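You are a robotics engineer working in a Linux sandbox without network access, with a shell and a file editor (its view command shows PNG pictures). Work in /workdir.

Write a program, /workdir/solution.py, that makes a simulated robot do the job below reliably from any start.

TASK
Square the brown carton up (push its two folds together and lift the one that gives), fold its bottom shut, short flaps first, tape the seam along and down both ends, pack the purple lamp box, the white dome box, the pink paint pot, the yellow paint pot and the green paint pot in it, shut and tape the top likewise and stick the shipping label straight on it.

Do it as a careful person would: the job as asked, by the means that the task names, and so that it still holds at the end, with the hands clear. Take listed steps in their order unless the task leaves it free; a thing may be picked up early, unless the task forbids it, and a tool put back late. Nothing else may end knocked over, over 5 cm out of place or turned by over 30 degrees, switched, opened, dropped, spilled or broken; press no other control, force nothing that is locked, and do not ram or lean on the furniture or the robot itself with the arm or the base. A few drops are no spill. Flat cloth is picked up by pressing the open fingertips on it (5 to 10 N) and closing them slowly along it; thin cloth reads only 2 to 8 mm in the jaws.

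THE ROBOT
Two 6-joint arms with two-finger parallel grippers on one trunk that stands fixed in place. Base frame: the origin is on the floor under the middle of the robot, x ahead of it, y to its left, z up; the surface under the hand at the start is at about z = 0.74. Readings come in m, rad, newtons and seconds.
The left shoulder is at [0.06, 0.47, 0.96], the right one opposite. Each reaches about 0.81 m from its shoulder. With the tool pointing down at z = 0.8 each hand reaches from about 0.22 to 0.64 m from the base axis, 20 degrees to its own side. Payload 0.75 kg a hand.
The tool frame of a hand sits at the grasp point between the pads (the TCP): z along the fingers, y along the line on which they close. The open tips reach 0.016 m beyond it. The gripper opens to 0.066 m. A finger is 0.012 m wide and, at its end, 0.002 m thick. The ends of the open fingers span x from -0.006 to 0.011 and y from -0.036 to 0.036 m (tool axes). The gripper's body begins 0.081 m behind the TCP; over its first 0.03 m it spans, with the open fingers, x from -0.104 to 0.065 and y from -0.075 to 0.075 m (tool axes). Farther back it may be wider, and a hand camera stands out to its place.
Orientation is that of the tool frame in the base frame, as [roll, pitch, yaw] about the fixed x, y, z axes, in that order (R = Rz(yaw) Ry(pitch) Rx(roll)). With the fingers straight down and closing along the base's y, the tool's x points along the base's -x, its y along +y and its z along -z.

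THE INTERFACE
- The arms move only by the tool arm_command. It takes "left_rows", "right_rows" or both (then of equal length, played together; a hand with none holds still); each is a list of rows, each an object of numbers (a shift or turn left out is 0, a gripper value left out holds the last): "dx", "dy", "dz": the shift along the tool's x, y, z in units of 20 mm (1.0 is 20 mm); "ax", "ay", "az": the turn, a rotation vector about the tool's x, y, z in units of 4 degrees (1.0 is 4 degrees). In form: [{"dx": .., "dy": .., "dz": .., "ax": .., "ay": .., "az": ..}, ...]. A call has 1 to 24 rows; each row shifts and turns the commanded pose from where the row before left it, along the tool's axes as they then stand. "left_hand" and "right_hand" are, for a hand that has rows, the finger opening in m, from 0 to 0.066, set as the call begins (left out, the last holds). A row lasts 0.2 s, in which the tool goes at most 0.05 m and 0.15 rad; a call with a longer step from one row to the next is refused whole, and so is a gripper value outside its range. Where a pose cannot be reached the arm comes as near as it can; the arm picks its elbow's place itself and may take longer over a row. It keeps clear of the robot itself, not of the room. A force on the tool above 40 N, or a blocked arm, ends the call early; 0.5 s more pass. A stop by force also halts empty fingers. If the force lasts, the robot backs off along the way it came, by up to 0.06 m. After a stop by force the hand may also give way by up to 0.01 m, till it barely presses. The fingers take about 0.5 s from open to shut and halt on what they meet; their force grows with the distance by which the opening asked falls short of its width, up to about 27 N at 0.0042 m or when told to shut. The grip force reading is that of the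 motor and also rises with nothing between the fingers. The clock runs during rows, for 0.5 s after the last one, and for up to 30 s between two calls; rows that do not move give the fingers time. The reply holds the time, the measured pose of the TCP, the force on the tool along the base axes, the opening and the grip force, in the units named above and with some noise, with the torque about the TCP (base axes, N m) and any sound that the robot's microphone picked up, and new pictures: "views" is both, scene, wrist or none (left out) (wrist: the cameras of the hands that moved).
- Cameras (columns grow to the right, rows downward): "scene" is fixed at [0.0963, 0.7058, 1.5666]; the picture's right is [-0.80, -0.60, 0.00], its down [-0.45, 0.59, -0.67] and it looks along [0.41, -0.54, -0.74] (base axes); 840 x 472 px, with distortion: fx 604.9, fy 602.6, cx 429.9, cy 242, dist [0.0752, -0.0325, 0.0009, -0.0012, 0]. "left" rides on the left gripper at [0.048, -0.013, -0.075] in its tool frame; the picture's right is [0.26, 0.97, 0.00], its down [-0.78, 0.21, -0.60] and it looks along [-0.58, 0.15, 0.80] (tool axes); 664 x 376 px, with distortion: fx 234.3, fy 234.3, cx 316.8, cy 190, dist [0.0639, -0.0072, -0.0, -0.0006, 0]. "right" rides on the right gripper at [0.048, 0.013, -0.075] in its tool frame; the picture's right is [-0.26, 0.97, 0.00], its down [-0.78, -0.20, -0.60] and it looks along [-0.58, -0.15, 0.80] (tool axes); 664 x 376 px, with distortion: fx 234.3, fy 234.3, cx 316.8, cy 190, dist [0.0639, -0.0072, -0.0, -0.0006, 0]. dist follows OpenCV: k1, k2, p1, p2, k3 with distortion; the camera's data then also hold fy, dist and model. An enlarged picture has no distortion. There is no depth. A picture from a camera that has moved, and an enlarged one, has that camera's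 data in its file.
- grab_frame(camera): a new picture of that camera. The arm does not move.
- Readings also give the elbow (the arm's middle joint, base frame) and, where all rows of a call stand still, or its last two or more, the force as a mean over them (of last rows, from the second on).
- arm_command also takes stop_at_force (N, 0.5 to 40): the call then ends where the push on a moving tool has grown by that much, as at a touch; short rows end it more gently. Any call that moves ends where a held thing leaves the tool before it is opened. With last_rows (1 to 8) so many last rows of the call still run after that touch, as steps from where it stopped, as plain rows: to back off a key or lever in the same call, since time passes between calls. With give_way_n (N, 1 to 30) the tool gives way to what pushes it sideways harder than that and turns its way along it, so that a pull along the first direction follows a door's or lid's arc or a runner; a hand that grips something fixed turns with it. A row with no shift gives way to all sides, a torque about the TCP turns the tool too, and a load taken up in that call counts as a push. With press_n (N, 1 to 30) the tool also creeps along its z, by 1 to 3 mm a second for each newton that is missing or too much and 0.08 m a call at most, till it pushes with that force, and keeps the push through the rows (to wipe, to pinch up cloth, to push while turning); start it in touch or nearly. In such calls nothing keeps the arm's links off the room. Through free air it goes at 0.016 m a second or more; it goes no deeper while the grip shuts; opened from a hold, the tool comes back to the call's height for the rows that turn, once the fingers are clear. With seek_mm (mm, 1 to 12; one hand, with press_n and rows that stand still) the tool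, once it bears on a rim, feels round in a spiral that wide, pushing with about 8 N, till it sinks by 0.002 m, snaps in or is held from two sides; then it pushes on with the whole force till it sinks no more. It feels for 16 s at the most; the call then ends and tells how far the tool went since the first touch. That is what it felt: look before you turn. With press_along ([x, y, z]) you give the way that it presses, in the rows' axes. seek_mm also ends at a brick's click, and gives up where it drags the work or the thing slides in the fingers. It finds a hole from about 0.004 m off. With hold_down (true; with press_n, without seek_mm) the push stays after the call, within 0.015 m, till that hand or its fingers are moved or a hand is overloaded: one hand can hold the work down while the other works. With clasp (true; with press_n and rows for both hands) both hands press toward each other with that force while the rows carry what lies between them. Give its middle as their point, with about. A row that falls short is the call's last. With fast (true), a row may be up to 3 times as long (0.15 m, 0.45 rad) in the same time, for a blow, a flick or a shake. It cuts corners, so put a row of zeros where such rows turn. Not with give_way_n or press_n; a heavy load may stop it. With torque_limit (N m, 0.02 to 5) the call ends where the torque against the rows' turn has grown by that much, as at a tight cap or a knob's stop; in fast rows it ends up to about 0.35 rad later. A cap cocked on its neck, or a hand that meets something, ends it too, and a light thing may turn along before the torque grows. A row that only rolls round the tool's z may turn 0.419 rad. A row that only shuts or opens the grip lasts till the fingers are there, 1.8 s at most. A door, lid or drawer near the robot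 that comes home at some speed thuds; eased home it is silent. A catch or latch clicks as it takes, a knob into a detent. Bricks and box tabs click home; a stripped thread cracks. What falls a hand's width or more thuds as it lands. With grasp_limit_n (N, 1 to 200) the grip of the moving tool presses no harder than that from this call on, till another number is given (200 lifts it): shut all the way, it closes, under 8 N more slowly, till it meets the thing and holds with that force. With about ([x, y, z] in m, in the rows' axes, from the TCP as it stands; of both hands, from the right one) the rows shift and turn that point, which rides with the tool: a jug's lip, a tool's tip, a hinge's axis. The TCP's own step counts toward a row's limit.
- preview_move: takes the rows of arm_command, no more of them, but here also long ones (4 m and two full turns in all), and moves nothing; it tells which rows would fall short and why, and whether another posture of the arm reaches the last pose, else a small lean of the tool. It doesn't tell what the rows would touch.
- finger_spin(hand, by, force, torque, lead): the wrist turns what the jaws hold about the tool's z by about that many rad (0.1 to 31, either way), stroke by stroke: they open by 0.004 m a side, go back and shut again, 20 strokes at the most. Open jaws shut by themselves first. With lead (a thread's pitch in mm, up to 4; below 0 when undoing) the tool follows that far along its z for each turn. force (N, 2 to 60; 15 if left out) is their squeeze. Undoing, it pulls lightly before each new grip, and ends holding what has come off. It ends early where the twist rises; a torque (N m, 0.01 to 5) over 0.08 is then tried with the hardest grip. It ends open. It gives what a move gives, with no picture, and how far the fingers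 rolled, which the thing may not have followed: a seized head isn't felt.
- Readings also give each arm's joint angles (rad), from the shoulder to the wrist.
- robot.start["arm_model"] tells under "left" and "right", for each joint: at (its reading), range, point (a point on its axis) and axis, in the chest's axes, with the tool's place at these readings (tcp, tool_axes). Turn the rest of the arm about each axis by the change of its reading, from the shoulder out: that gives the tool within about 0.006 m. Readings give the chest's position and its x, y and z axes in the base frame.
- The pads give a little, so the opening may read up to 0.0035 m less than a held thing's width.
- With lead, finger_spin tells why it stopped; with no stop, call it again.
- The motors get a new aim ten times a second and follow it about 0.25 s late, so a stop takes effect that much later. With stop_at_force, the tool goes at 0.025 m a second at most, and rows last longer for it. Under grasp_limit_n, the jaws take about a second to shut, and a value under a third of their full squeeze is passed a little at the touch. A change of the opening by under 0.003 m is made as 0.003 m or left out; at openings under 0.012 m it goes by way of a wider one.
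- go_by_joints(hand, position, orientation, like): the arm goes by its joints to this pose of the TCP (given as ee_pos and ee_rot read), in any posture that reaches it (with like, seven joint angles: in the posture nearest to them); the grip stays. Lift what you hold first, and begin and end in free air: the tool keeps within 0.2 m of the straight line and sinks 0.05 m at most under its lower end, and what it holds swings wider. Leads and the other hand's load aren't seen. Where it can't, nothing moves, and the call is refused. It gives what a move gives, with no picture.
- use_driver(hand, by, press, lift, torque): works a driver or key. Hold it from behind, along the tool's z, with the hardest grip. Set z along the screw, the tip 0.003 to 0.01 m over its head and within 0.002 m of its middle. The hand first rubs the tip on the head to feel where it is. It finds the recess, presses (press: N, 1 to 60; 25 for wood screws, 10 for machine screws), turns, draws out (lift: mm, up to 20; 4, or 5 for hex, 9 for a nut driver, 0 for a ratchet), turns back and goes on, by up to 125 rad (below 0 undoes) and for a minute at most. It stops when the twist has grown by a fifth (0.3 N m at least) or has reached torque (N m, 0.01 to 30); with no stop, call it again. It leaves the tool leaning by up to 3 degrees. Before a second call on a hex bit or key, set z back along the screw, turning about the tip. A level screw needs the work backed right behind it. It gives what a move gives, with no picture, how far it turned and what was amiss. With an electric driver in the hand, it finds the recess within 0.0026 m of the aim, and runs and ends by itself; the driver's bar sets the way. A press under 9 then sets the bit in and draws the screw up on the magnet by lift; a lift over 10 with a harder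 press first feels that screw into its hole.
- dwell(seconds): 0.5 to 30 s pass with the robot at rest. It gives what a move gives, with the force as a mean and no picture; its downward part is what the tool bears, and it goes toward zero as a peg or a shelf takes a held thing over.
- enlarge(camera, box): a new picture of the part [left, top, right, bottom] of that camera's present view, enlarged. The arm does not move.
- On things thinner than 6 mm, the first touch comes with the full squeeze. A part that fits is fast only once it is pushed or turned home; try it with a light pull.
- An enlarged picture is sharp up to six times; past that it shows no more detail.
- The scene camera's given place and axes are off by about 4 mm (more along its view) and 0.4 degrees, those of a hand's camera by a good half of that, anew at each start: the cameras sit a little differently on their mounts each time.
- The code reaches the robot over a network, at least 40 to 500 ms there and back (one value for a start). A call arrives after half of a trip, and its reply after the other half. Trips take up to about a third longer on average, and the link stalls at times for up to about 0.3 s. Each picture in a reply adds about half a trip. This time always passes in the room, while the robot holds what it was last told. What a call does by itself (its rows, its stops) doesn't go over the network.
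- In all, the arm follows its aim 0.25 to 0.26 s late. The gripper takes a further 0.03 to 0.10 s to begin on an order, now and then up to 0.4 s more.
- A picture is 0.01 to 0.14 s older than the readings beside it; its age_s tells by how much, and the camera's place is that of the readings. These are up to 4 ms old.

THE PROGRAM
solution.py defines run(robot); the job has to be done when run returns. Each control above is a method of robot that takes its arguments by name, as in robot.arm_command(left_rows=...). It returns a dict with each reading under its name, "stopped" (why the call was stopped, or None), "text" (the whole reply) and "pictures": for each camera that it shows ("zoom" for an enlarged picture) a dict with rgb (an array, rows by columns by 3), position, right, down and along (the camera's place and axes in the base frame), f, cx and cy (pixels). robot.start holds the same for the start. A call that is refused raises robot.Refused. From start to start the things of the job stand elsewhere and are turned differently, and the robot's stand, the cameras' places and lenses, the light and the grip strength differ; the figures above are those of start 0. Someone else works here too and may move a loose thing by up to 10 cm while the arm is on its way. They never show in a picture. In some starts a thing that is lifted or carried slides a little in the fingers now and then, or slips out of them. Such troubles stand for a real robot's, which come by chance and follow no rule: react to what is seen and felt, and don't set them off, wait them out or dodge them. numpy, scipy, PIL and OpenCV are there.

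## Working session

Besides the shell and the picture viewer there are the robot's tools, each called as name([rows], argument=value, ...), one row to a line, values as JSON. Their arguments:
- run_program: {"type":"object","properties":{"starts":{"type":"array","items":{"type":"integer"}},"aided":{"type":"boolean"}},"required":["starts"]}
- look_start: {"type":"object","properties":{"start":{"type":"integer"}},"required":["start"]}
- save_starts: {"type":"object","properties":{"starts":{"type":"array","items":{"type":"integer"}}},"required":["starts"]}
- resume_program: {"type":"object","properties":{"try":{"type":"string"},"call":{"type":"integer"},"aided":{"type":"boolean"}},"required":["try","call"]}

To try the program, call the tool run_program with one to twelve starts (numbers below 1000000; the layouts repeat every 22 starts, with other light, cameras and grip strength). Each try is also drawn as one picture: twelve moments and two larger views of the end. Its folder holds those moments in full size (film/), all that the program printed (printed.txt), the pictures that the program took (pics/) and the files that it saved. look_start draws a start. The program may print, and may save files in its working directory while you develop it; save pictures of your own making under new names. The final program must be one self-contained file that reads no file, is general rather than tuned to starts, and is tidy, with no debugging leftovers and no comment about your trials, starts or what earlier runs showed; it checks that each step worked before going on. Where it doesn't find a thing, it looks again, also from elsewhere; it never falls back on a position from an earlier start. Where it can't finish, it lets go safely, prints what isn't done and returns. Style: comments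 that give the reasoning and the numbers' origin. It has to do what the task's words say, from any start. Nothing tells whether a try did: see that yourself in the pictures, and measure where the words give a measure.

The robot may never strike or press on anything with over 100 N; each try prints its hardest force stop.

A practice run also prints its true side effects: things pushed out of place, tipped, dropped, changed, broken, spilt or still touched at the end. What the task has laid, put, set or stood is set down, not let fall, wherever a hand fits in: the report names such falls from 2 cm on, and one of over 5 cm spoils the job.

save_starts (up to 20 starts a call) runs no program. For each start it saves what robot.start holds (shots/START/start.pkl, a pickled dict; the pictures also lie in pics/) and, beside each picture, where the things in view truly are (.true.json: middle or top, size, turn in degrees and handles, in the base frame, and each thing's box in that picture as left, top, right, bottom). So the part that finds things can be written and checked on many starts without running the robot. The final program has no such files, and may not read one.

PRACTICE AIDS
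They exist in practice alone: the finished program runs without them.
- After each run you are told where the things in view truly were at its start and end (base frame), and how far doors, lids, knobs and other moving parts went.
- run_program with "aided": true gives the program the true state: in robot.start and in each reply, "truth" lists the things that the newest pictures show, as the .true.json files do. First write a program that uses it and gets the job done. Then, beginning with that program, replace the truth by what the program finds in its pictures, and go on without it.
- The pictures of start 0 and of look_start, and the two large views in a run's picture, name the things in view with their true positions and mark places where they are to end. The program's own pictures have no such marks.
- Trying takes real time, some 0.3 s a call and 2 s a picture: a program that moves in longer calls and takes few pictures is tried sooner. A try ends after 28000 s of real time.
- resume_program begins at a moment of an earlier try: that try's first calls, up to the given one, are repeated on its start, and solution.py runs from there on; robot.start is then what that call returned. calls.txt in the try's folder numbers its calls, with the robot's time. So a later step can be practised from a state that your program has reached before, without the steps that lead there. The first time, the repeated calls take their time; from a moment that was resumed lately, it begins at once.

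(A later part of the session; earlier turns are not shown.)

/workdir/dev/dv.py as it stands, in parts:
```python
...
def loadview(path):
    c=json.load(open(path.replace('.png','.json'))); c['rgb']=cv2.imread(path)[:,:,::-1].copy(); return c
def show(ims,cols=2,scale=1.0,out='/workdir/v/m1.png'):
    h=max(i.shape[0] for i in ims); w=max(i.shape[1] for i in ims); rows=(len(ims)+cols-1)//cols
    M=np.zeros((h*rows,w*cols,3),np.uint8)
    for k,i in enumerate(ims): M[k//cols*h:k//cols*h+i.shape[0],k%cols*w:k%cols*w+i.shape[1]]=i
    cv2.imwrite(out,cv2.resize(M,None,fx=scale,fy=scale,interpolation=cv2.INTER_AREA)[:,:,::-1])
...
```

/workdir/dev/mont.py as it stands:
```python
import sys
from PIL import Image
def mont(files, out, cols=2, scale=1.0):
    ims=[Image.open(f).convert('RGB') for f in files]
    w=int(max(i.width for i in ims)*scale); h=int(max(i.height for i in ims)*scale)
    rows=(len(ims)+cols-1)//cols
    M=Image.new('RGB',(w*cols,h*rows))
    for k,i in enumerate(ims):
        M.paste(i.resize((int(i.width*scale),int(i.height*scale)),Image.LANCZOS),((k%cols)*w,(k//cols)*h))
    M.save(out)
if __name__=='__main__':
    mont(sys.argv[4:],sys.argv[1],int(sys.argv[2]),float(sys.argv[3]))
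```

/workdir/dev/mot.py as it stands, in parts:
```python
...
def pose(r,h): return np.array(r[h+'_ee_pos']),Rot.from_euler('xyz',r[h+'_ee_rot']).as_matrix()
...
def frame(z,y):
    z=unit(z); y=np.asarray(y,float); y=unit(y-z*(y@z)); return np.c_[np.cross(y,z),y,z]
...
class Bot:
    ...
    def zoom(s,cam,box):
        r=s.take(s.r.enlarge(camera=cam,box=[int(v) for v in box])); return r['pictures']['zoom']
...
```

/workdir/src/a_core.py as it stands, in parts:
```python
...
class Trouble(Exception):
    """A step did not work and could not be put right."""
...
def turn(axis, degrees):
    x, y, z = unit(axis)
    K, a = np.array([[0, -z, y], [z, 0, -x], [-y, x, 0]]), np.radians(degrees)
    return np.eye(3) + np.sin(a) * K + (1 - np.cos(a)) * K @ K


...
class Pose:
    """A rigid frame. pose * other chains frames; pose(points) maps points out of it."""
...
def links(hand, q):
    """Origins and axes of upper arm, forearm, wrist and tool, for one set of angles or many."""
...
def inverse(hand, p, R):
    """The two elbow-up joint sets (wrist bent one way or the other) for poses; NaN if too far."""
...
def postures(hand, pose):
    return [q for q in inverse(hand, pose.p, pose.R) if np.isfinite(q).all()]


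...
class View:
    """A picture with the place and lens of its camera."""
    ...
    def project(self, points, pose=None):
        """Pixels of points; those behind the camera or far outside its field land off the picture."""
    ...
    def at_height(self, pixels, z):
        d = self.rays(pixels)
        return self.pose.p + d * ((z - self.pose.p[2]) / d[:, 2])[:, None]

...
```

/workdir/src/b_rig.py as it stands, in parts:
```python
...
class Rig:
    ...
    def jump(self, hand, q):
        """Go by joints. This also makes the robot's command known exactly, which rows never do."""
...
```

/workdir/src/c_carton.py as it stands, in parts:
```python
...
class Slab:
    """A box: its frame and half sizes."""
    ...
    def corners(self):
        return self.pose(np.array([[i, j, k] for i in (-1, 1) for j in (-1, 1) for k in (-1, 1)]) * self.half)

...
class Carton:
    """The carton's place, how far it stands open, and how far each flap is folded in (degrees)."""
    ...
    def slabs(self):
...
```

View /workdir/v/m1.png

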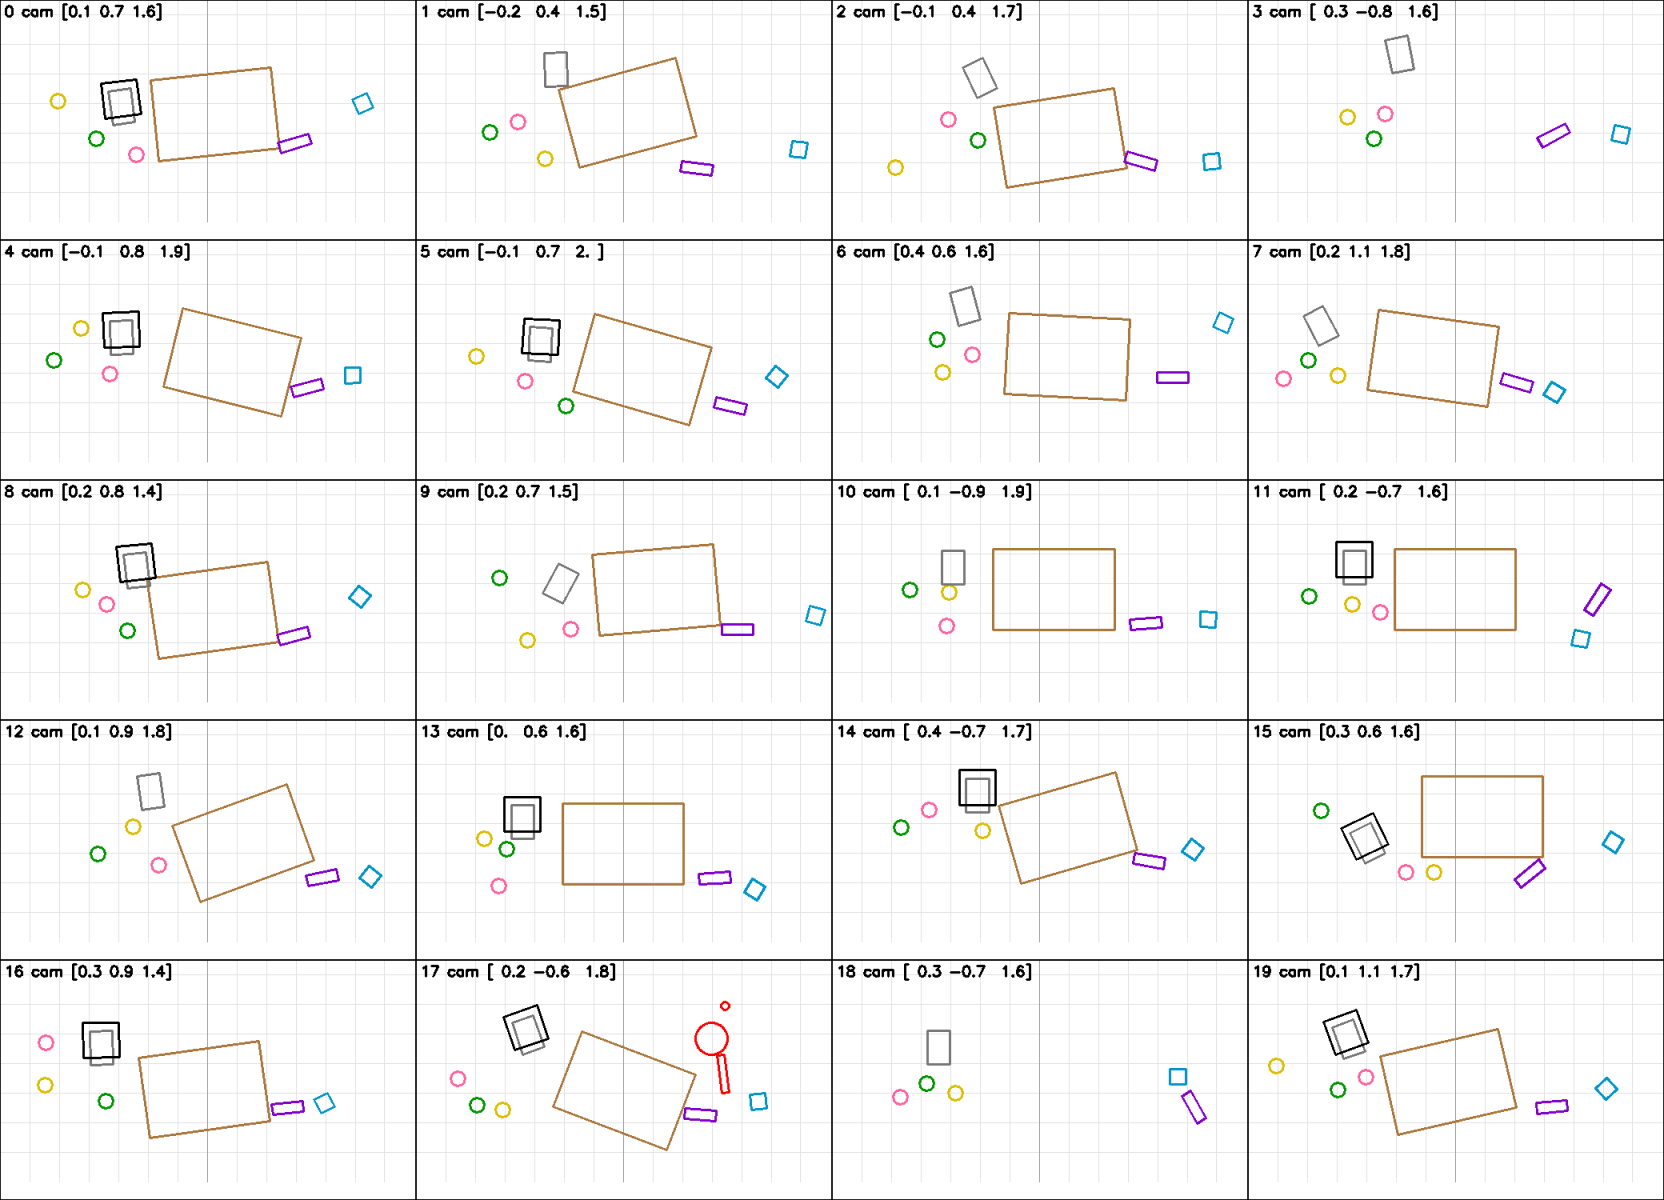

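View /workdir/start0/pics/000_scene.png

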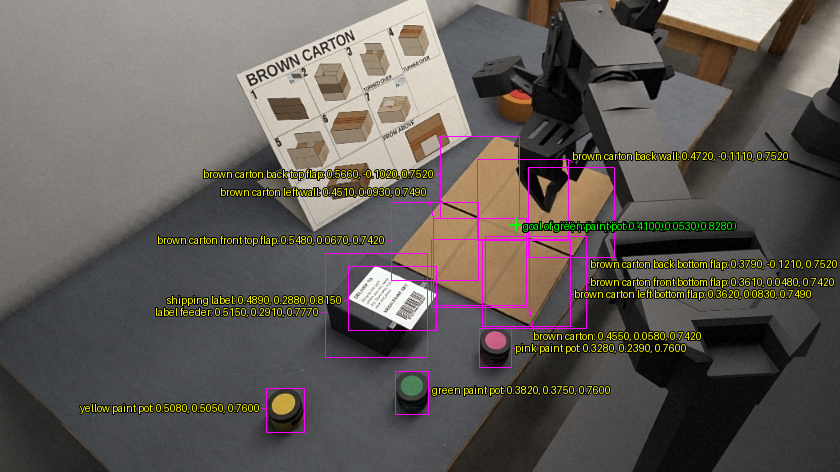

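```bash
cd /workdir; python3 dev/mont.py v/m1.png 2 1.0 runs/044_start11/pics/1*.png; cat runs/044_start11/log.txt | sed 's/ q=.*//' | cut -c1-200 | head -60; cat runs/044_start11/solution.py; ls v pics | head -50
```

```text
[] n=123 t=342.0
   r p=[ 0.493 -0.027  1.161] e=[ 1  0 -4] a=[-0.1  0.8 -0.4] F=[-6 -4 -7] w=0.0217 eq=[ 0.   0.1  0.4 -0.  -0.3  0.5]
[] n=124 t=345.2
   r p=[ 0.552 -0.028  1.06 ] e=[-1 -2  0] a=[-0.   0.4 -0.2] F=[-10  -4  -6] w=0.0217 eq=[-0.1 -0.4  0.7  0.1  0.   0.1]
[ 0.5532 -0.0219  0.885 ]
[press] n=125 t=346.8
   r p=[ 0.545 -0.026  1.052] e=[ 0  1 -7] a=[-0.5  0.8 -0.1] F=[11  5 -4] w=0.0217 eq=[ 0.1  0.4  0.4 -0.1 -0.2  0.3]
   GUN  n=125/125 c=[0.567, -0.021, 1.028] yaw=0.0 tilt=90 in tool: c=[-25.  17.  14.] h=[ 63.   0. -17.] w=0.0217 ff=32.6 F=[10.7  5.1 -3.8] T=[-0.09, 0.15, 0.12] []
   CARTON  n=125: c=[0.408, 0.067, 0.876] yaw=-179.0 tilt=90 Bb=89 Fb=90 Lb=91 Rb=90 Rt=-0 Bw=91 Rw=89
[ 0.5445 -0.0207  0.8776]
[press] n=126 t=348.4
   r p=[ 0.541 -0.027  1.052] e=[ 1  0 -8] a=[-0.6  0.4 -0.2] F=[12  6 -4] w=0.0217 eq=[ 0.   0.5  0.2 -0.3 -0.3 -0. ]
   GUN  n=126/126 c=[0.563, -0.022, 1.028] yaw=0.0 tilt=90 in tool: c=[-25.  16.  13.] h=[ 64.  -1. -17.] w=0.0217 ff=33.0 F=[12.   6.5 -4.4] T=[-0.13, 0.06, 0.16] []
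   CARTON  n=126: c=[0.408, 0.067, 0.876] yaw=-179.0 tilt=90 Bb=89 Fb=90 Lb=91 Rb=90 Rt=-0 Bw=91 Rw=89
[ 0.5421 -0.0217  0.8774]
[press] n=127 t=350.0
   r p=[ 0.538 -0.027  1.053] e=[ 4  0 -6] a=[-0.5 -0.5 -0.1] F=[11  7 -5] w=0.0217 eq=[-0.1  0.9 -0.6 -0.4 -0.1 -0.5]
   GUN  n=127/127 c=[0.561, -0.022, 1.029] yaw=0.0 tilt=90 in tool: c=[-26.  16.  14.] h=[ 64.  -0. -16.] w=0.0217 ff=32.7 F=[11.2  6.8 -4.8] T=[-0.08, -0.24, -0.14] []
   CARTON  n=127: c=[0.408, 0.067, 0.876] yaw=-179.0 tilt=90 Bb=89 Fb=90 Lb=91 Rb=90 Rt=-0 Bw=91 Rw=89
[ 0.5422 -0.0217  0.8786]
[press] n=128 t=351.6
   r p=[ 0.534 -0.029  1.054] e=[ 5 -3 -6] a=[-0.6 -1.1  0.1] F=[13  6 -4] w=0.0217 eq=[-0.4  0.7 -0.5 -0.5  0.  -1.2]
   GUN  n=128/128 c=[0.558, -0.024, 1.031] yaw=0.0 tilt=90 in tool: c=[-25.  17.  14.] h=[ 63.  -0. -17.] w=0.0217 ff=32.8 F=[12.8  6.2 -4.3] T=[-0.04, -0.39, 0.1] []
   CARTON  n=128: c=[0.408, 0.067, 0.876] yaw=-179.0 tilt=90 Bb=89 Fb=90 Lb=91 Rb=90 Rt=-0 Bw=91 Rw=89
[ 0.54   -0.0244  0.8791]
[up] n=130 t=353.8
   r p=[ 0.534 -0.029  1.067] e=[ 4 -3 -8] a=[-0.5 -1.4  0.3] F=[ 3  0 -8] w=0.0217 eq=[-0.4  0.6  0.1 -0.   0.  -2.1]
   CARTON  n=130: c=[0.408, 0.067, 0.876] yaw=-179.0 tilt=90 Bb=89 Fb=90 Lb=91 Rb=90 Rt=-0 Bw=91 Rw=89
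[ 0.5402 -0.0243  0.8925]
[up] n=131 t=355.8
   r p=[ 0.534 -0.029  1.087] e=[ 4 -2 -7] a=[-0.5 -1.3  0.3] F=[ 3  0 -8] w=0.0217 eq=[-0.4  0.7 -0.2 -0.1  0.2 -1.9]
   CARTON  n=131: c=[0.408, 0.067, 0.876] yaw=-179.0 tilt=90 Bb=89 Fb=90 Lb=91 Rb=90 Rt=-0 Bw=91 Rw=89
[ 0.5401 -0.0241  0.9128]
   call 132 None ['heard: rip']
[corner] n=132 t=358.6
   r p=[ 0.508 -0.027  1.113] e=[1 0 6] a=[ 0.4 -0.9  0.2] F=[9 5 2] w=0.0217 eq=[-0.1 -0.  -0.7  0.1  0.3 -0.4]
   CARTON  n=132: c=[0.408, 0.068, 0.876] yaw=-179.0 tilt=90 Bb=90 Fb=90 Lb=91 Rb=90 Rt=-0 Bw=91 Rw=89
[ 0.5135 -0.0193  0.9388]
   call 133 None ['heard: rip']
[top] n=133 t=363.0
   r p=[ 0.418 -0.026  1.111] e=[1 1 5] a=[ 0.6 -0.2 -0.1] F=[ 6  4 -1] w=0.0217 eq=[-0.   0.  -0.7  0.2  0.1  0.2]
   CARTON  n=133: c=[0.408, 0.068, 0.876] yaw=-179.0 tilt=90 Bb=90 Fb=90 Lb=91 Rb=90 Rt=-0 Bw=91 Rw=89
[ 0.442  -0.0172  0.9386]
   GUN  n=133/133 c=[0.443, -0.021, 1.091] yaw=4.0 tilt=91 in tool: c=[-25.  17.  13.] h=[ 63.  -2. -18.] w=0.0217 ff=33.2 F=[ 6.1  4.  -1.2] T=[-0.04, 0.0, 0.13] []
SAVED half after call 134 /workdir/runs/044_start11
   CARTON  n=135: c=[0.408, 0.069, 0.876] yaw=-179.0 tilt=90 Bb=90 Fb=90 Lb=91 Rb=90 Rt=-0 Bw=91 Rw=89
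   CARTON  n=136: c=[0.408, 0.069, 0.876] yaw=-179.0 tilt=90 Bb=90 Fb=90 Lb=91 Rb=90 Rt=-0 Bw=91 Rw=89
import sys; sys.path.insert(0,'/workdir/dev')
from dv import *
from e_gun import *
def roller(g): return np.round((g.at('right')*H.inv())(ROLLER),4)
def run(robot):
    g=DevRig(robot,'/workdir/runs/042_start11/gunup.pkl')
    settle(g,'right',1); g.rep('',['right'])
    ph=-77
    g.move(right=[gun(0.556,0.96,-62),gun(0.558,0.93,-68),gun(0.555,0.885,ph)],speed=0.06); g.rep('',['right']); log(roller(g))
    for x in (0.547,0.542,0.537,0.532):
        g.move(right=gun(x,0.885,ph),speed=0.03,hold=1); g.rep('press',['right']); gunlog(g); g.car(); log(roller(g))
    snap(g,(0.54,0,0.90),(0.08,0.08,0.08))
    for z in (0.90,0.92):
        g.move(right=gun(x,z,ph),speed=0.03,hold=1); g.rep('up',['right']); g.car(); log(roller(g))
    g.move(right=[gun(0.53,0.928,ph),gun(0.524,0.933,ph),gun(0.51,0.933,ph)],speed=0.02,hold=1); g.rep('corner',['right']); g.car(); log(roller(g))
    g.move(right=gun(0.44,0.933,-70),speed=0.03,hold=1); g.rep('top',['right']); g.car(); log(roller(g)); gunlog(g)
    snap(g,(0.52,0,0.91),(0.08,0.08,0.06)); g.save('half')
    g.move(left=hold(0.03),speed=0.03); g.car()
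    g.move(left=hold(0.03).shifted([0.0,0.13,0.02])); g.car(); g.look('left')
pics:

v:
m1.png
m2.png
```

View /workdir/v/m1.png

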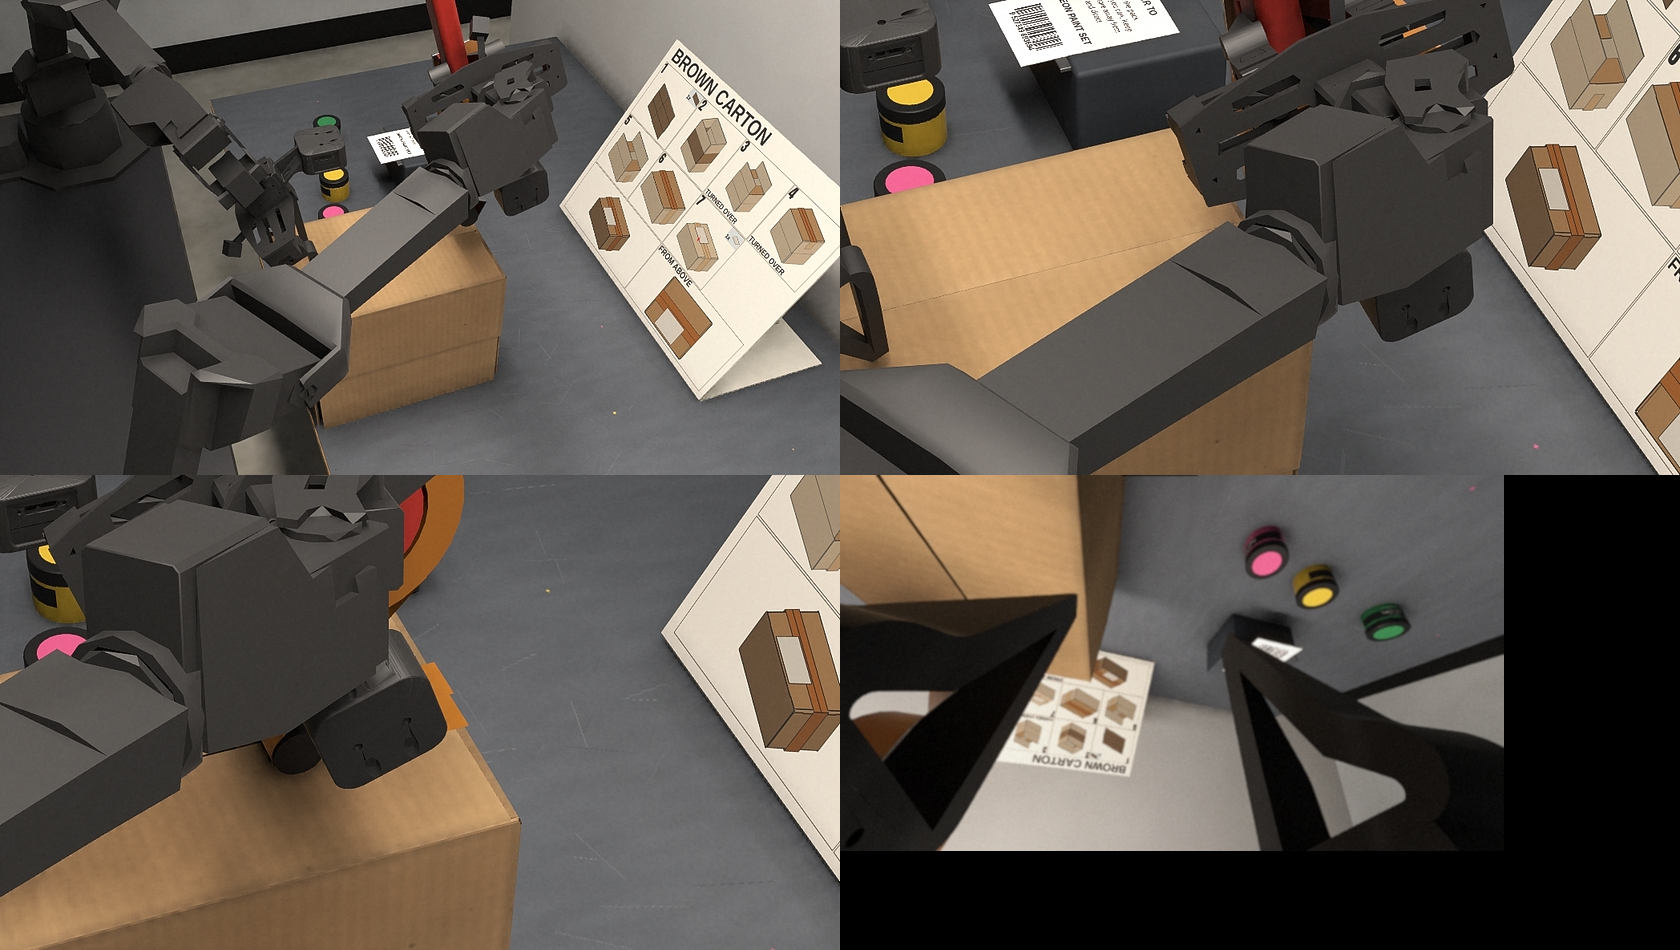

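```bash
cd /workdir; for r in runs/0[0-2]*; do echo $r $(ls $r/pics/*.png 2>/dev/null | xargs -n1 basename | tr '\n' ' ' | cut -c1-200); done
```

```text
runs/002_start11 000_left.png 000_right.png 000_scene.png 001_zoom.png 002_zoom.png 003_zoom.png 004_zoom.png 005_zoom.png
runs/003_start11 000_left.png 000_right.png 000_scene.png 011_right.png
runs/004_start11 000_left.png 000_right.png 000_scene.png 006_right.png 007_zoom.png 009_right.png 012_right.png 014_right.png 015_zoom.png 018_right.png 020_left.png
runs/005_start11 000_left.png 000_right.png 000_scene.png 007_zoom.png 013_zoom.png 017_zoom.png 021_zoom.png
runs/006_start12 000_left.png 000_right.png 000_scene.png 002_left.png 004_left.png 005_left.png 007_left.png 008_left.png 009_left.png 011_left.png 012_left.png 013_left.png 015_left.png 016_left.png 017_left.png 019
runs/006_start5 000_left.png 000_right.png 000_scene.png 002_left.png 004_left.png 005_left.png 007_left.png 008_left.png 009_left.png 011_left.png 012_left.png 014_left.png 015_left.png 017_left.png 018_left.png 020
runs/007_start3 000_left.png 000_right.png 000_scene.png
runs/008_start11 000_left.png 000_right.png 000_scene.png 005_scene.png 006_zoom.png 007_left.png 008_left.png 010_left.png 011_left.png 013_left.png 014_left.png 017_right.png 019_right.png 020_right.png 022_right.pn
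runs/009_start11 029_scene.png 033_zoom.png 035_zoom.png 038_zoom.png 039_right.png
runs/010_start11 033_zoom.png 038_zoom.png 044_zoom.png
runs/011_start11 033_zoom.png 038_zoom.png 042_zoom.png
runs/012_start11
runs/013_start11 044_zoom.png 050_zoom.png
runs/014_start11 054_zoom.png 059_zoom.png 063_zoom.png
runs/015_start11 036_zoom.png 041_zoom.png 045_zoom.png
runs/016_start11 042_zoom.png 047_zoom.png 054_zoom.png 058_zoom.png
runs/017_start11 055_zoom.png 071_zoom.png
runs/018_start11 056_zoom.png
runs/019_start11 056_zoom.png
runs/020_start11 075_right.png 076_right.png 082_zoom.png 086_right.png
runs/021_start11 086_zoom.png 092_zoom.png 093_right.png
runs/022_start11 084_zoom.png 092_zoom.png 093_right.png
runs/023_start11 094_right.png 098_zoom.png 099_right.png
runs/024_start11
runs/025_start11 077_right.png 078_zoom.png
runs/026_start11 085_zoom.png 087_zoom.png 096_zoom.png 097_right.png 099_zoom.png 100_right.png
runs/027_start11 080_zoom.png 085_zoom.png
runs/028_start11 083_zoom.png 092_zoom.png
runs/029_start11 091_zoom.pngbasename: missing operand
Try 'basename --help' for more information.
basename: missing operand
Try 'basename --help' for more information.
```

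```bash
cd /workdir; python3 dev/mont.py v/m1.png 2 1.0 runs/002_start11/pics/00[1-5]_zoom.png runs/004_start11/pics/007_zoom.png;  python3 dev/mont.py v/m2.png 2 1.0 runs/004_start11/pics/0{06,09,12,14}_right.png runs/020_start11/pics/07[56]_right.png
```

```text
(no output)
```

View /workdir/v/m1.png

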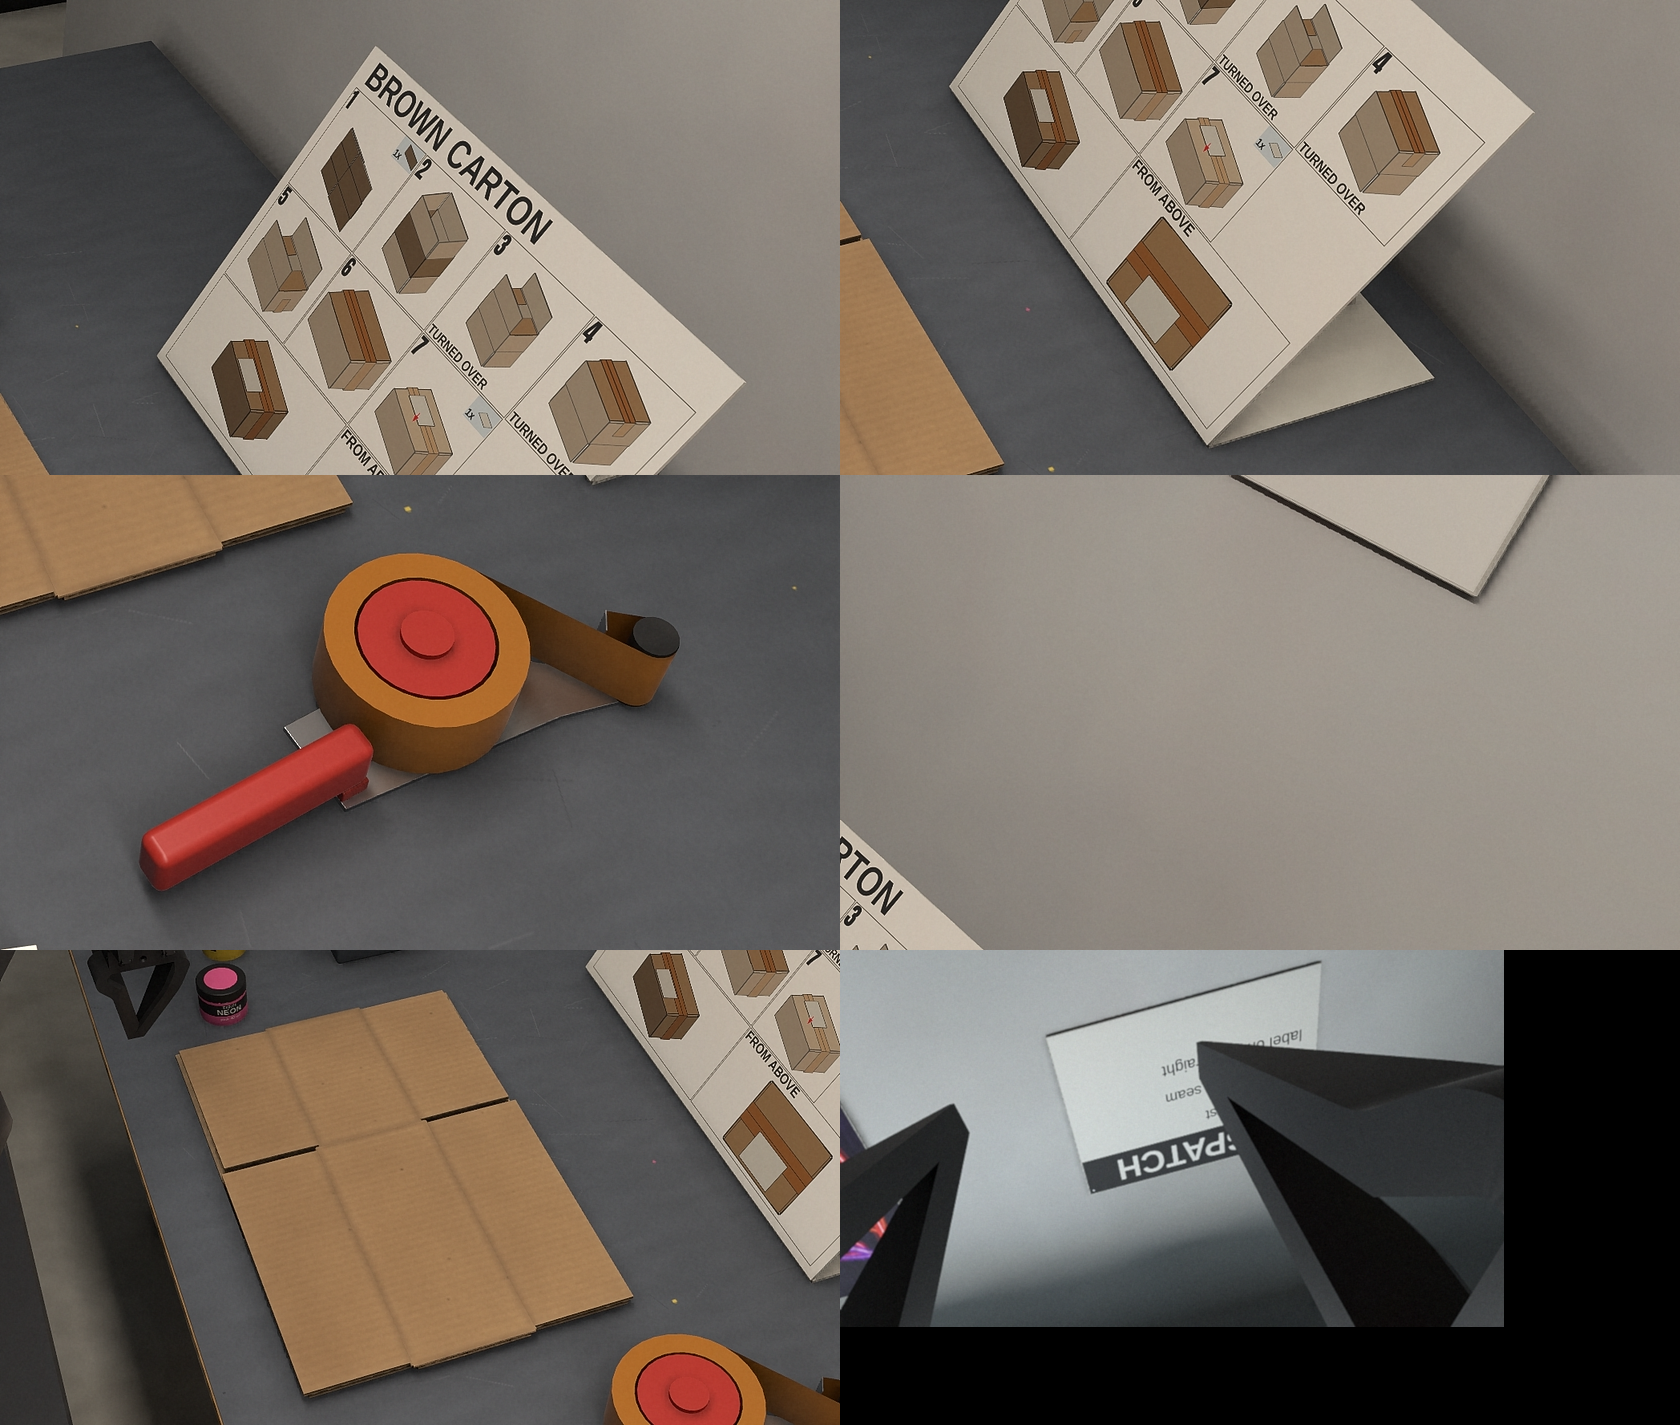

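```bash
cd /workdir; cat > /tmp/g.py <<'E'
import sys; sys.path.insert(0,'/workdir/dev')
from dv import *
v=View(loadview('runs/002_start11/pics/003_zoom.png'))
st=pickle.load(open('st/cal.pkl','rb')); v.pose=v.given*st['scene_fix']
G0=Pose([0.559,-0.336,0.769],turn(Z,10))
def at(px,z): return np.round(G0.inv()(v.at_height(np.array(px,float)-[0,475],z))*1000)
print('plate',at([(285,729),(322,709),(299,750),(345,808),(560,717),(620,705),(600,690),(560,666),(533,660)],0.7425))
print('roll top',at([(324,622),(420,553),(530,650),(440,700),(427,634)],0.795))
print('roller top',at([(656,636),(679,638),(633,634)],0.795), 'roller bottom',at([(640,706)],0.745))
print('blade',at([(607,611),(606,622),(600,630)],0.795))
for z in (0.77,0.775,0.78,0.785): print('handle',z,at([(145,832),(350,724),(370,738),(160,858)],z).tolist())
print('handle bottom',at([(162,890),(141,868),(340,797),(367,790)],0.748).tolist())
im=cv2.resize(v.rgb[80:300,480:720],None,fx=4,fy=4,interpolation=cv2.INTER_CUBIC)
show([im],1)
E
python3 /tmp/g.py
```

```text
plate [[-39.  20. -26.]
 [-15.  20. -26.]
 [-40.   6. -26.]
 [-39. -33. -26.]
 [ 94. -47. -26.]
 [127. -58. -26.]
 [124. -46. -26.]
 [115. -23. -27.]
 [105. -13. -26.]]
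roll top [[ -7.  41.  26.]
 [ 65.  51.  26.]
 [ 76. -27.  26.]
 [ 17. -27.  26.]
 [ 36.   8.  26.]]
roller top [[139. -53.  26.]
 [149. -60.  26.]
 [129. -46.  26.]] roller bottom [[135. -65. -24.]]
blade [[128. -28.  26.]
 [122. -33.  26.]
 [116. -35.  26.]]
handle 0.77 [[-146.0, -3.0, 1.0], [-20.0, -5.0, 1.0], [-16.0, -17.0, 1.0], [-147.0, -19.0, 1.0]]
handle 0.775 [[-147.0, -5.0, 6.0], [-22.0, -7.0, 6.0], [-18.0, -19.0, 6.0], [-148.0, -21.0, 6.0]]
handle 0.78 [[-149.0, -7.0, 11.0], [-25.0, -9.0, 11.0], [-21.0, -21.0, 11.0], [-150.0, -23.0, 11.0]]
handle 0.785 [[-150.0, -9.0, 16.0], [-27.0, -11.0, 16.0], [-23.0, -23.0, 16.0], [-151.0, -24.0, 16.0]]
handle bottom [[-148.0, -25.0, -21.0], [-151.0, -10.0, -21.0], [-40.0, -29.0, -21.0], [-25.0, -32.0, -21.0]]
```

View /workdir/v/m1.png

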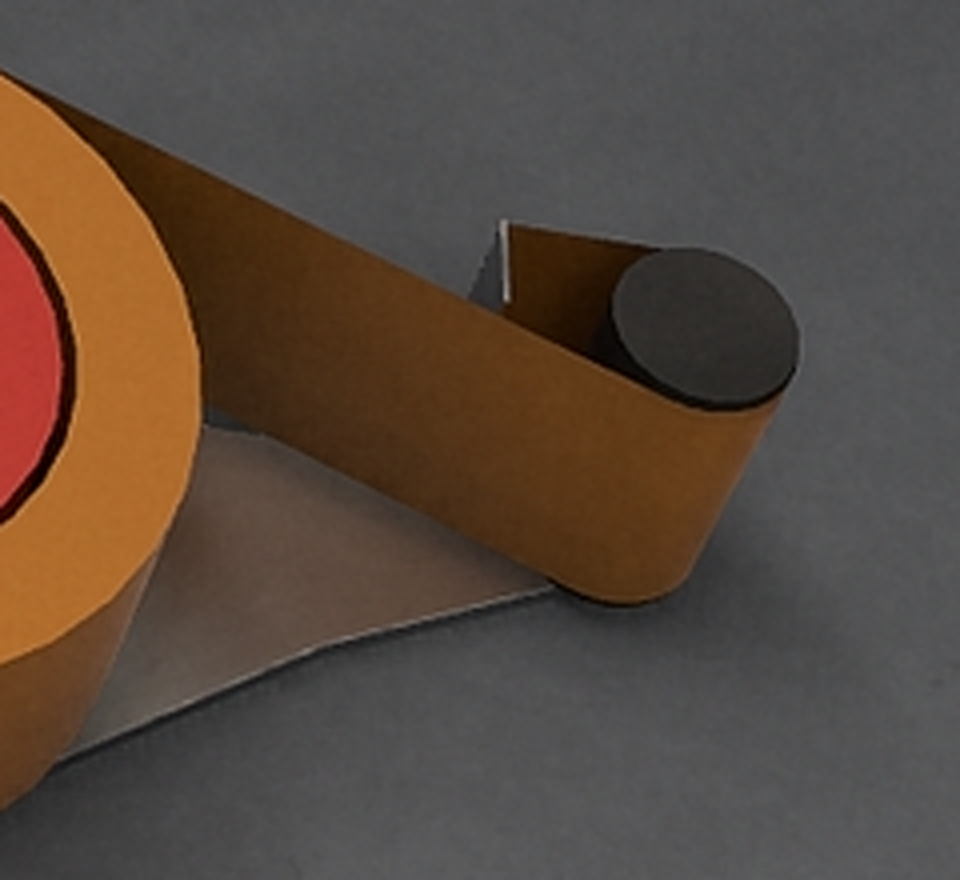

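```bash
cd /workdir; cat > src/e_plan.py <<'E'


# --------------------------------------------------------------- clearance
# The robot keeps clear of nothing in the room, so every motion is first tried on a model in which
# the arms and the things are sets of boxes.

def block(x, y, z, pose=Pose(), name=""):
    """A box from its ranges, in mm, along the axes of a frame."""
    ranges = np.array([x, y, z]) / 1000
    return Slab(pose * Pose(ranges.mean(1)), (ranges[:, 1] - ranges[:, 0]) / 2, name)


# Measured on pictures of the arms. The links are numbered as links() returns them.
BODY = [(0, block((-35, 35), (-50, 50), (0, 300))), (0, block((-25, 90), (-50, 50), (265, 335))),
        (1, block((-28, 28), (-50, 50), (-30, 60))), (1, block((-28, 28), (-35, 35), (60, 200))),
        (2, block((-28, 28), (-42, 42), (-110, 25))),
        (3, block((-38, 27), (-38, 38), (-225, -100))),          # wrist
        (3, block((-19, 21), (-77, 77), (-105, -72))),           # the fingers' rail
        (3, block((-112, -60), (-27, 27), (-142, -93))), (3, block((-62, -35), (-18, 18), (-150, -110))),
        (3, block((20, 63), (-26, 26), (-95, -68)))]             # the two cameras and their stalk
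# A finger in slices from its tip back: the range along the tool's x, the thickness, the range along z.
FINGER = [((-3, 11), 4, (11, 16)), ((-6, 14), 8, (2, 11)), ((-11, 17), 13, (-10, 2)),
          ((-16, 21), 19, (-25, -10)), ((-22, 25), 26, (-42, -25)), ((-27, 29), 34, (-72, -42))]
ROOM = [block((190, 1200), (-900, 900), (600, 740), name="table"),
        block((-300, 195), (-700, 700), (600, 832), name="platform")]


class Shape:
    """Boxes through the moments of a motion: centres and axes by moment and box, and half sizes."""

    def __init__(self, p, R, half):
        self.p, self.R, self.half = p, R, half

    @staticmethod
    def of(*moments):
        return Shape(np.array([[s.pose.p for s in slabs] for slabs in moments]),
                     np.array([[s.pose.R for s in slabs] for slabs in moments]),
                     np.array([s.half for s in moments[0]]))

    @staticmethod
    def arm(hand, q, opening, load=(), tips=0):
        """An arm with what it carries, less the first `tips` slices of its fingers."""
        parts = BODY + [(3, slab) for slab in load]
        for x, thick, z in FINGER[tips:]:
            parts += [(3, block(x, sorted((k * opening * 500, k * (opening * 500 + thick))), z)) for k in (-1, 1)]
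        origins, axes = links(hand, np.atleast_2d(q))
        link, local = [i for i, _ in parts], Shape.of([slab for _, slab in parts])
        axes = axes[:, link]
        return Shape(origins[:, link] + (axes @ local.p[0, :, :, None])[..., 0], axes @ local.R, local.half)

    def only(self, boxes):
        return Shape(self.p[:, boxes], self.R[:, boxes], self.half[boxes])

    def gaps(self, other, most=0.05):
        """For each moment the least gap to another shape: below zero where they overlap."""
        count = max(len(self.p), len(other.p))
        pa, Ra, pb, Rb = (np.broadcast_to(v, (count,) + v.shape[1:]) for v in (self.p, self.R, other.p, other.R))
        # Only pairs whose one box comes near the ball round the other are worked out in full.
        local = pa[:, None] @ Rb - (pb[:, :, None] @ Rb)
        outside = np.maximum(np.abs(local) - other.half[:, None], 0)
        k, j, i = np.nonzero((outside * outside).sum(-1) < (most + np.linalg.norm(self.half, axis=1)) ** 2)
        a, b = self.half[i], other.half[j]
        M = np.swapaxes(Ra[k, i], 1, 2) @ Rb[k, j]
        t = ((pb[k, j] - pa[k, i])[:, None] @ Ra[k, i])[:, 0]
        A, u, v = np.abs(M), [1, 2, 0], [2, 0, 1]
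        # Two boxes are apart by the widest gap along a face's normal or across two edges.
        faces = np.maximum(np.abs(t) - a - (A @ b[..., None])[..., 0],
                           np.abs(t[:, None] @ M)[:, 0] - b - (a[:, None] @ A)[:, 0])
        edges = (np.abs(t[:, v, None] * M[:, u] - t[:, u, None] * M[:, v])
                 - a[:, u, None] * A[:, v] - a[:, v, None] * A[:, u]
                 - b[:, None, u] * A[:, :, v] - b[:, None, v] * A[:, :, u] - 1e-5) / np.sqrt(np.maximum(1 - M * M, 1e-9))
        least = np.full(count, most)
        np.minimum.at(least, k, np.maximum(faces.max(1), edges.max((1, 2))))
        return least


def self_gaps(shape):
    """Gaps between a hand (past its wrist) and its own upper arm."""
    return shape.only(slice(6, None)).gaps(shape.only(slice(0, 3)))


def between(a, b, step=0.04):
    """Joint angles from a to b, close enough that no part of the arm moves more than about 2 cm."""
    count = int(np.abs((b - a) * [1, 1, 0.8, 0.45, 0.45, 0.3]).max() / step) + 2
    return np.linspace(a, b, count)


def tracks_through(arm, poses):
    """The joint tracks, for either bend of the wrist, that lead through poses without a jump."""
    found = []
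    for track in inverse(arm.hand, np.array([pose.p for pose in poses]), np.array([pose.R for pose in poses])):
        if np.isfinite(track).all() and np.abs(np.diff(track, axis=0)).max(initial=0) < 0.7:
            found.append(track)
    return found


def ease(arm, track):
    """How comfortable a track is (rad): far from the stops, from full stretch and from a straight wrist."""
    read = track - arm.offset
    return min(np.min(read - JOINT_MIN), np.min(JOINT_MAX - read), 0.4 * (read[:, 2].min() - 0.3),
               np.abs(read[:, 4]).min() + 0.05)


def route(arm, goal, gaps, seed=0):
    """Joint angles to go by on a clear way to the goal; gaps(q) tells the clearance of postures."""
    start, random = arm.q, np.random.default_rng(seed)
    ends = gaps(np.array([start, goal]))

    def shortfall(way):
        """How far the way comes within 25 mm of things; near its ends it may be as close as they are."""
        q = np.concatenate([between(a, b) for a, b in zip([start] + way, way)])
        far = [np.abs(q - end).max(1) for end in (start, goal)]
        wanted = np.min([np.full(len(q), 0.025)] + [gap - 0.002 + 0.06 * d for gap, d in zip(ends, far)], axis=0)
        return np.max(wanted - gaps(q))

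    best = (shortfall([goal]), [goal])
    for spread in (0.25, 0.4, 0.6, 0.8, 1.0):
        if best[0] <= 0 or (best[0] < 0.008 and spread > 0.5):
            break
        ways = []
        for shares in [[0.5], [0.15, 0.85]] * 40:
            # Ways round things mostly lead over them, with the upper arm leaning back.
            shift = (random.normal(size=6) * [0.6, 0.5, 0.6, 0.8, 0.8, 0.5] - [0, 0.5, 0.3, 0, 0, 0]) * spread
            vias = [start + (goal - start) * t + shift + random.normal(size=6) * 0.25 * spread for t in shares]
            if min(map(arm.slack, vias)) > 0.1:
                ways.append(vias + [goal])
        ways = [way for way in ways if gaps(np.array(way[:-1])).min() > 0.03]
        ways.sort(key=lambda way: np.linalg.norm(np.diff([start] + way, axis=0), axis=1).sum())
        for way in ways[:25]:
            best = min(best, (shortfall(way), way), key=lambda tried: tried[0])
            if best[0] <= 0:
                break
    if best[0] > 0.015:
        raise Trouble(f"no clear way was found for the {arm.hand} arm")
    return best[1]
E
cat >> dev/dv.py <<'E'
def drawshape(im,view,shape,k=0,col=(0,255,0)):
    E=[(a,b) for a in range(8) for b in range(a) if bin(a^b).count('1')==1]
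    for p,R,h in zip(shape.p[k],shape.R[k],shape.half):
        c=Slab(Pose(p,R),h).corners()
        for a,b in E:
            uv=view.project(np.linspace(c[a],c[b],6))
            if np.abs(uv).max()<999: cv2.polylines(im,[np.round(uv*4).astype(np.int32)],False,col,1,cv2.LINE_AA,2)
    return im
E
cat > /tmp/g.py <<'E'
import sys; sys.path.insert(0,'/workdir/dev')
from dv import *
ims=[]
for run,pic,pk in (('041_start11',-1,'held'),('041_start11',-2,'roof'),('042_start11',0,'gunup'),('032_start11',0,'stood')):
    f=sorted(glob.glob(f'runs/{run}/pics/*zoom.png'))[pic]; st=pickle.load(open(f'runs/{run}/{pk}.pkl','rb'))
    v=View(loadview(f)); v.pose=v.given*st['scene_fix']; im=np.clip((v.rgb/255.)**0.6*255,0,255).astype(np.uint8).copy()
    for h in HANDS:
        q=np.array(st['reply'][h+'_joint angles'])[[0,1,3,4,5,6]]+st['arms'][h].offset
        drawshape(im,v,Shape.arm(h,q,st['reply'][h+'_width']),col=(0,255,0) if h=='left' else (255,255,0))
    ims.append(im)
show(ims,2)
t=time.time(); S=Shape.arm('left',between(q,q+1,0.01),0.03); print(len(S.p),time.time()-t); C=Shape.of(Carton(Pose([0.4,0.2,0.8]),90).slabs()+ROOM); t=time.time(); S.gaps(C); print(time.time()-t)
E
python3 /tmp/g.py
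```

```text
102 0.0016317367553710938
0.0069582462310791016
```

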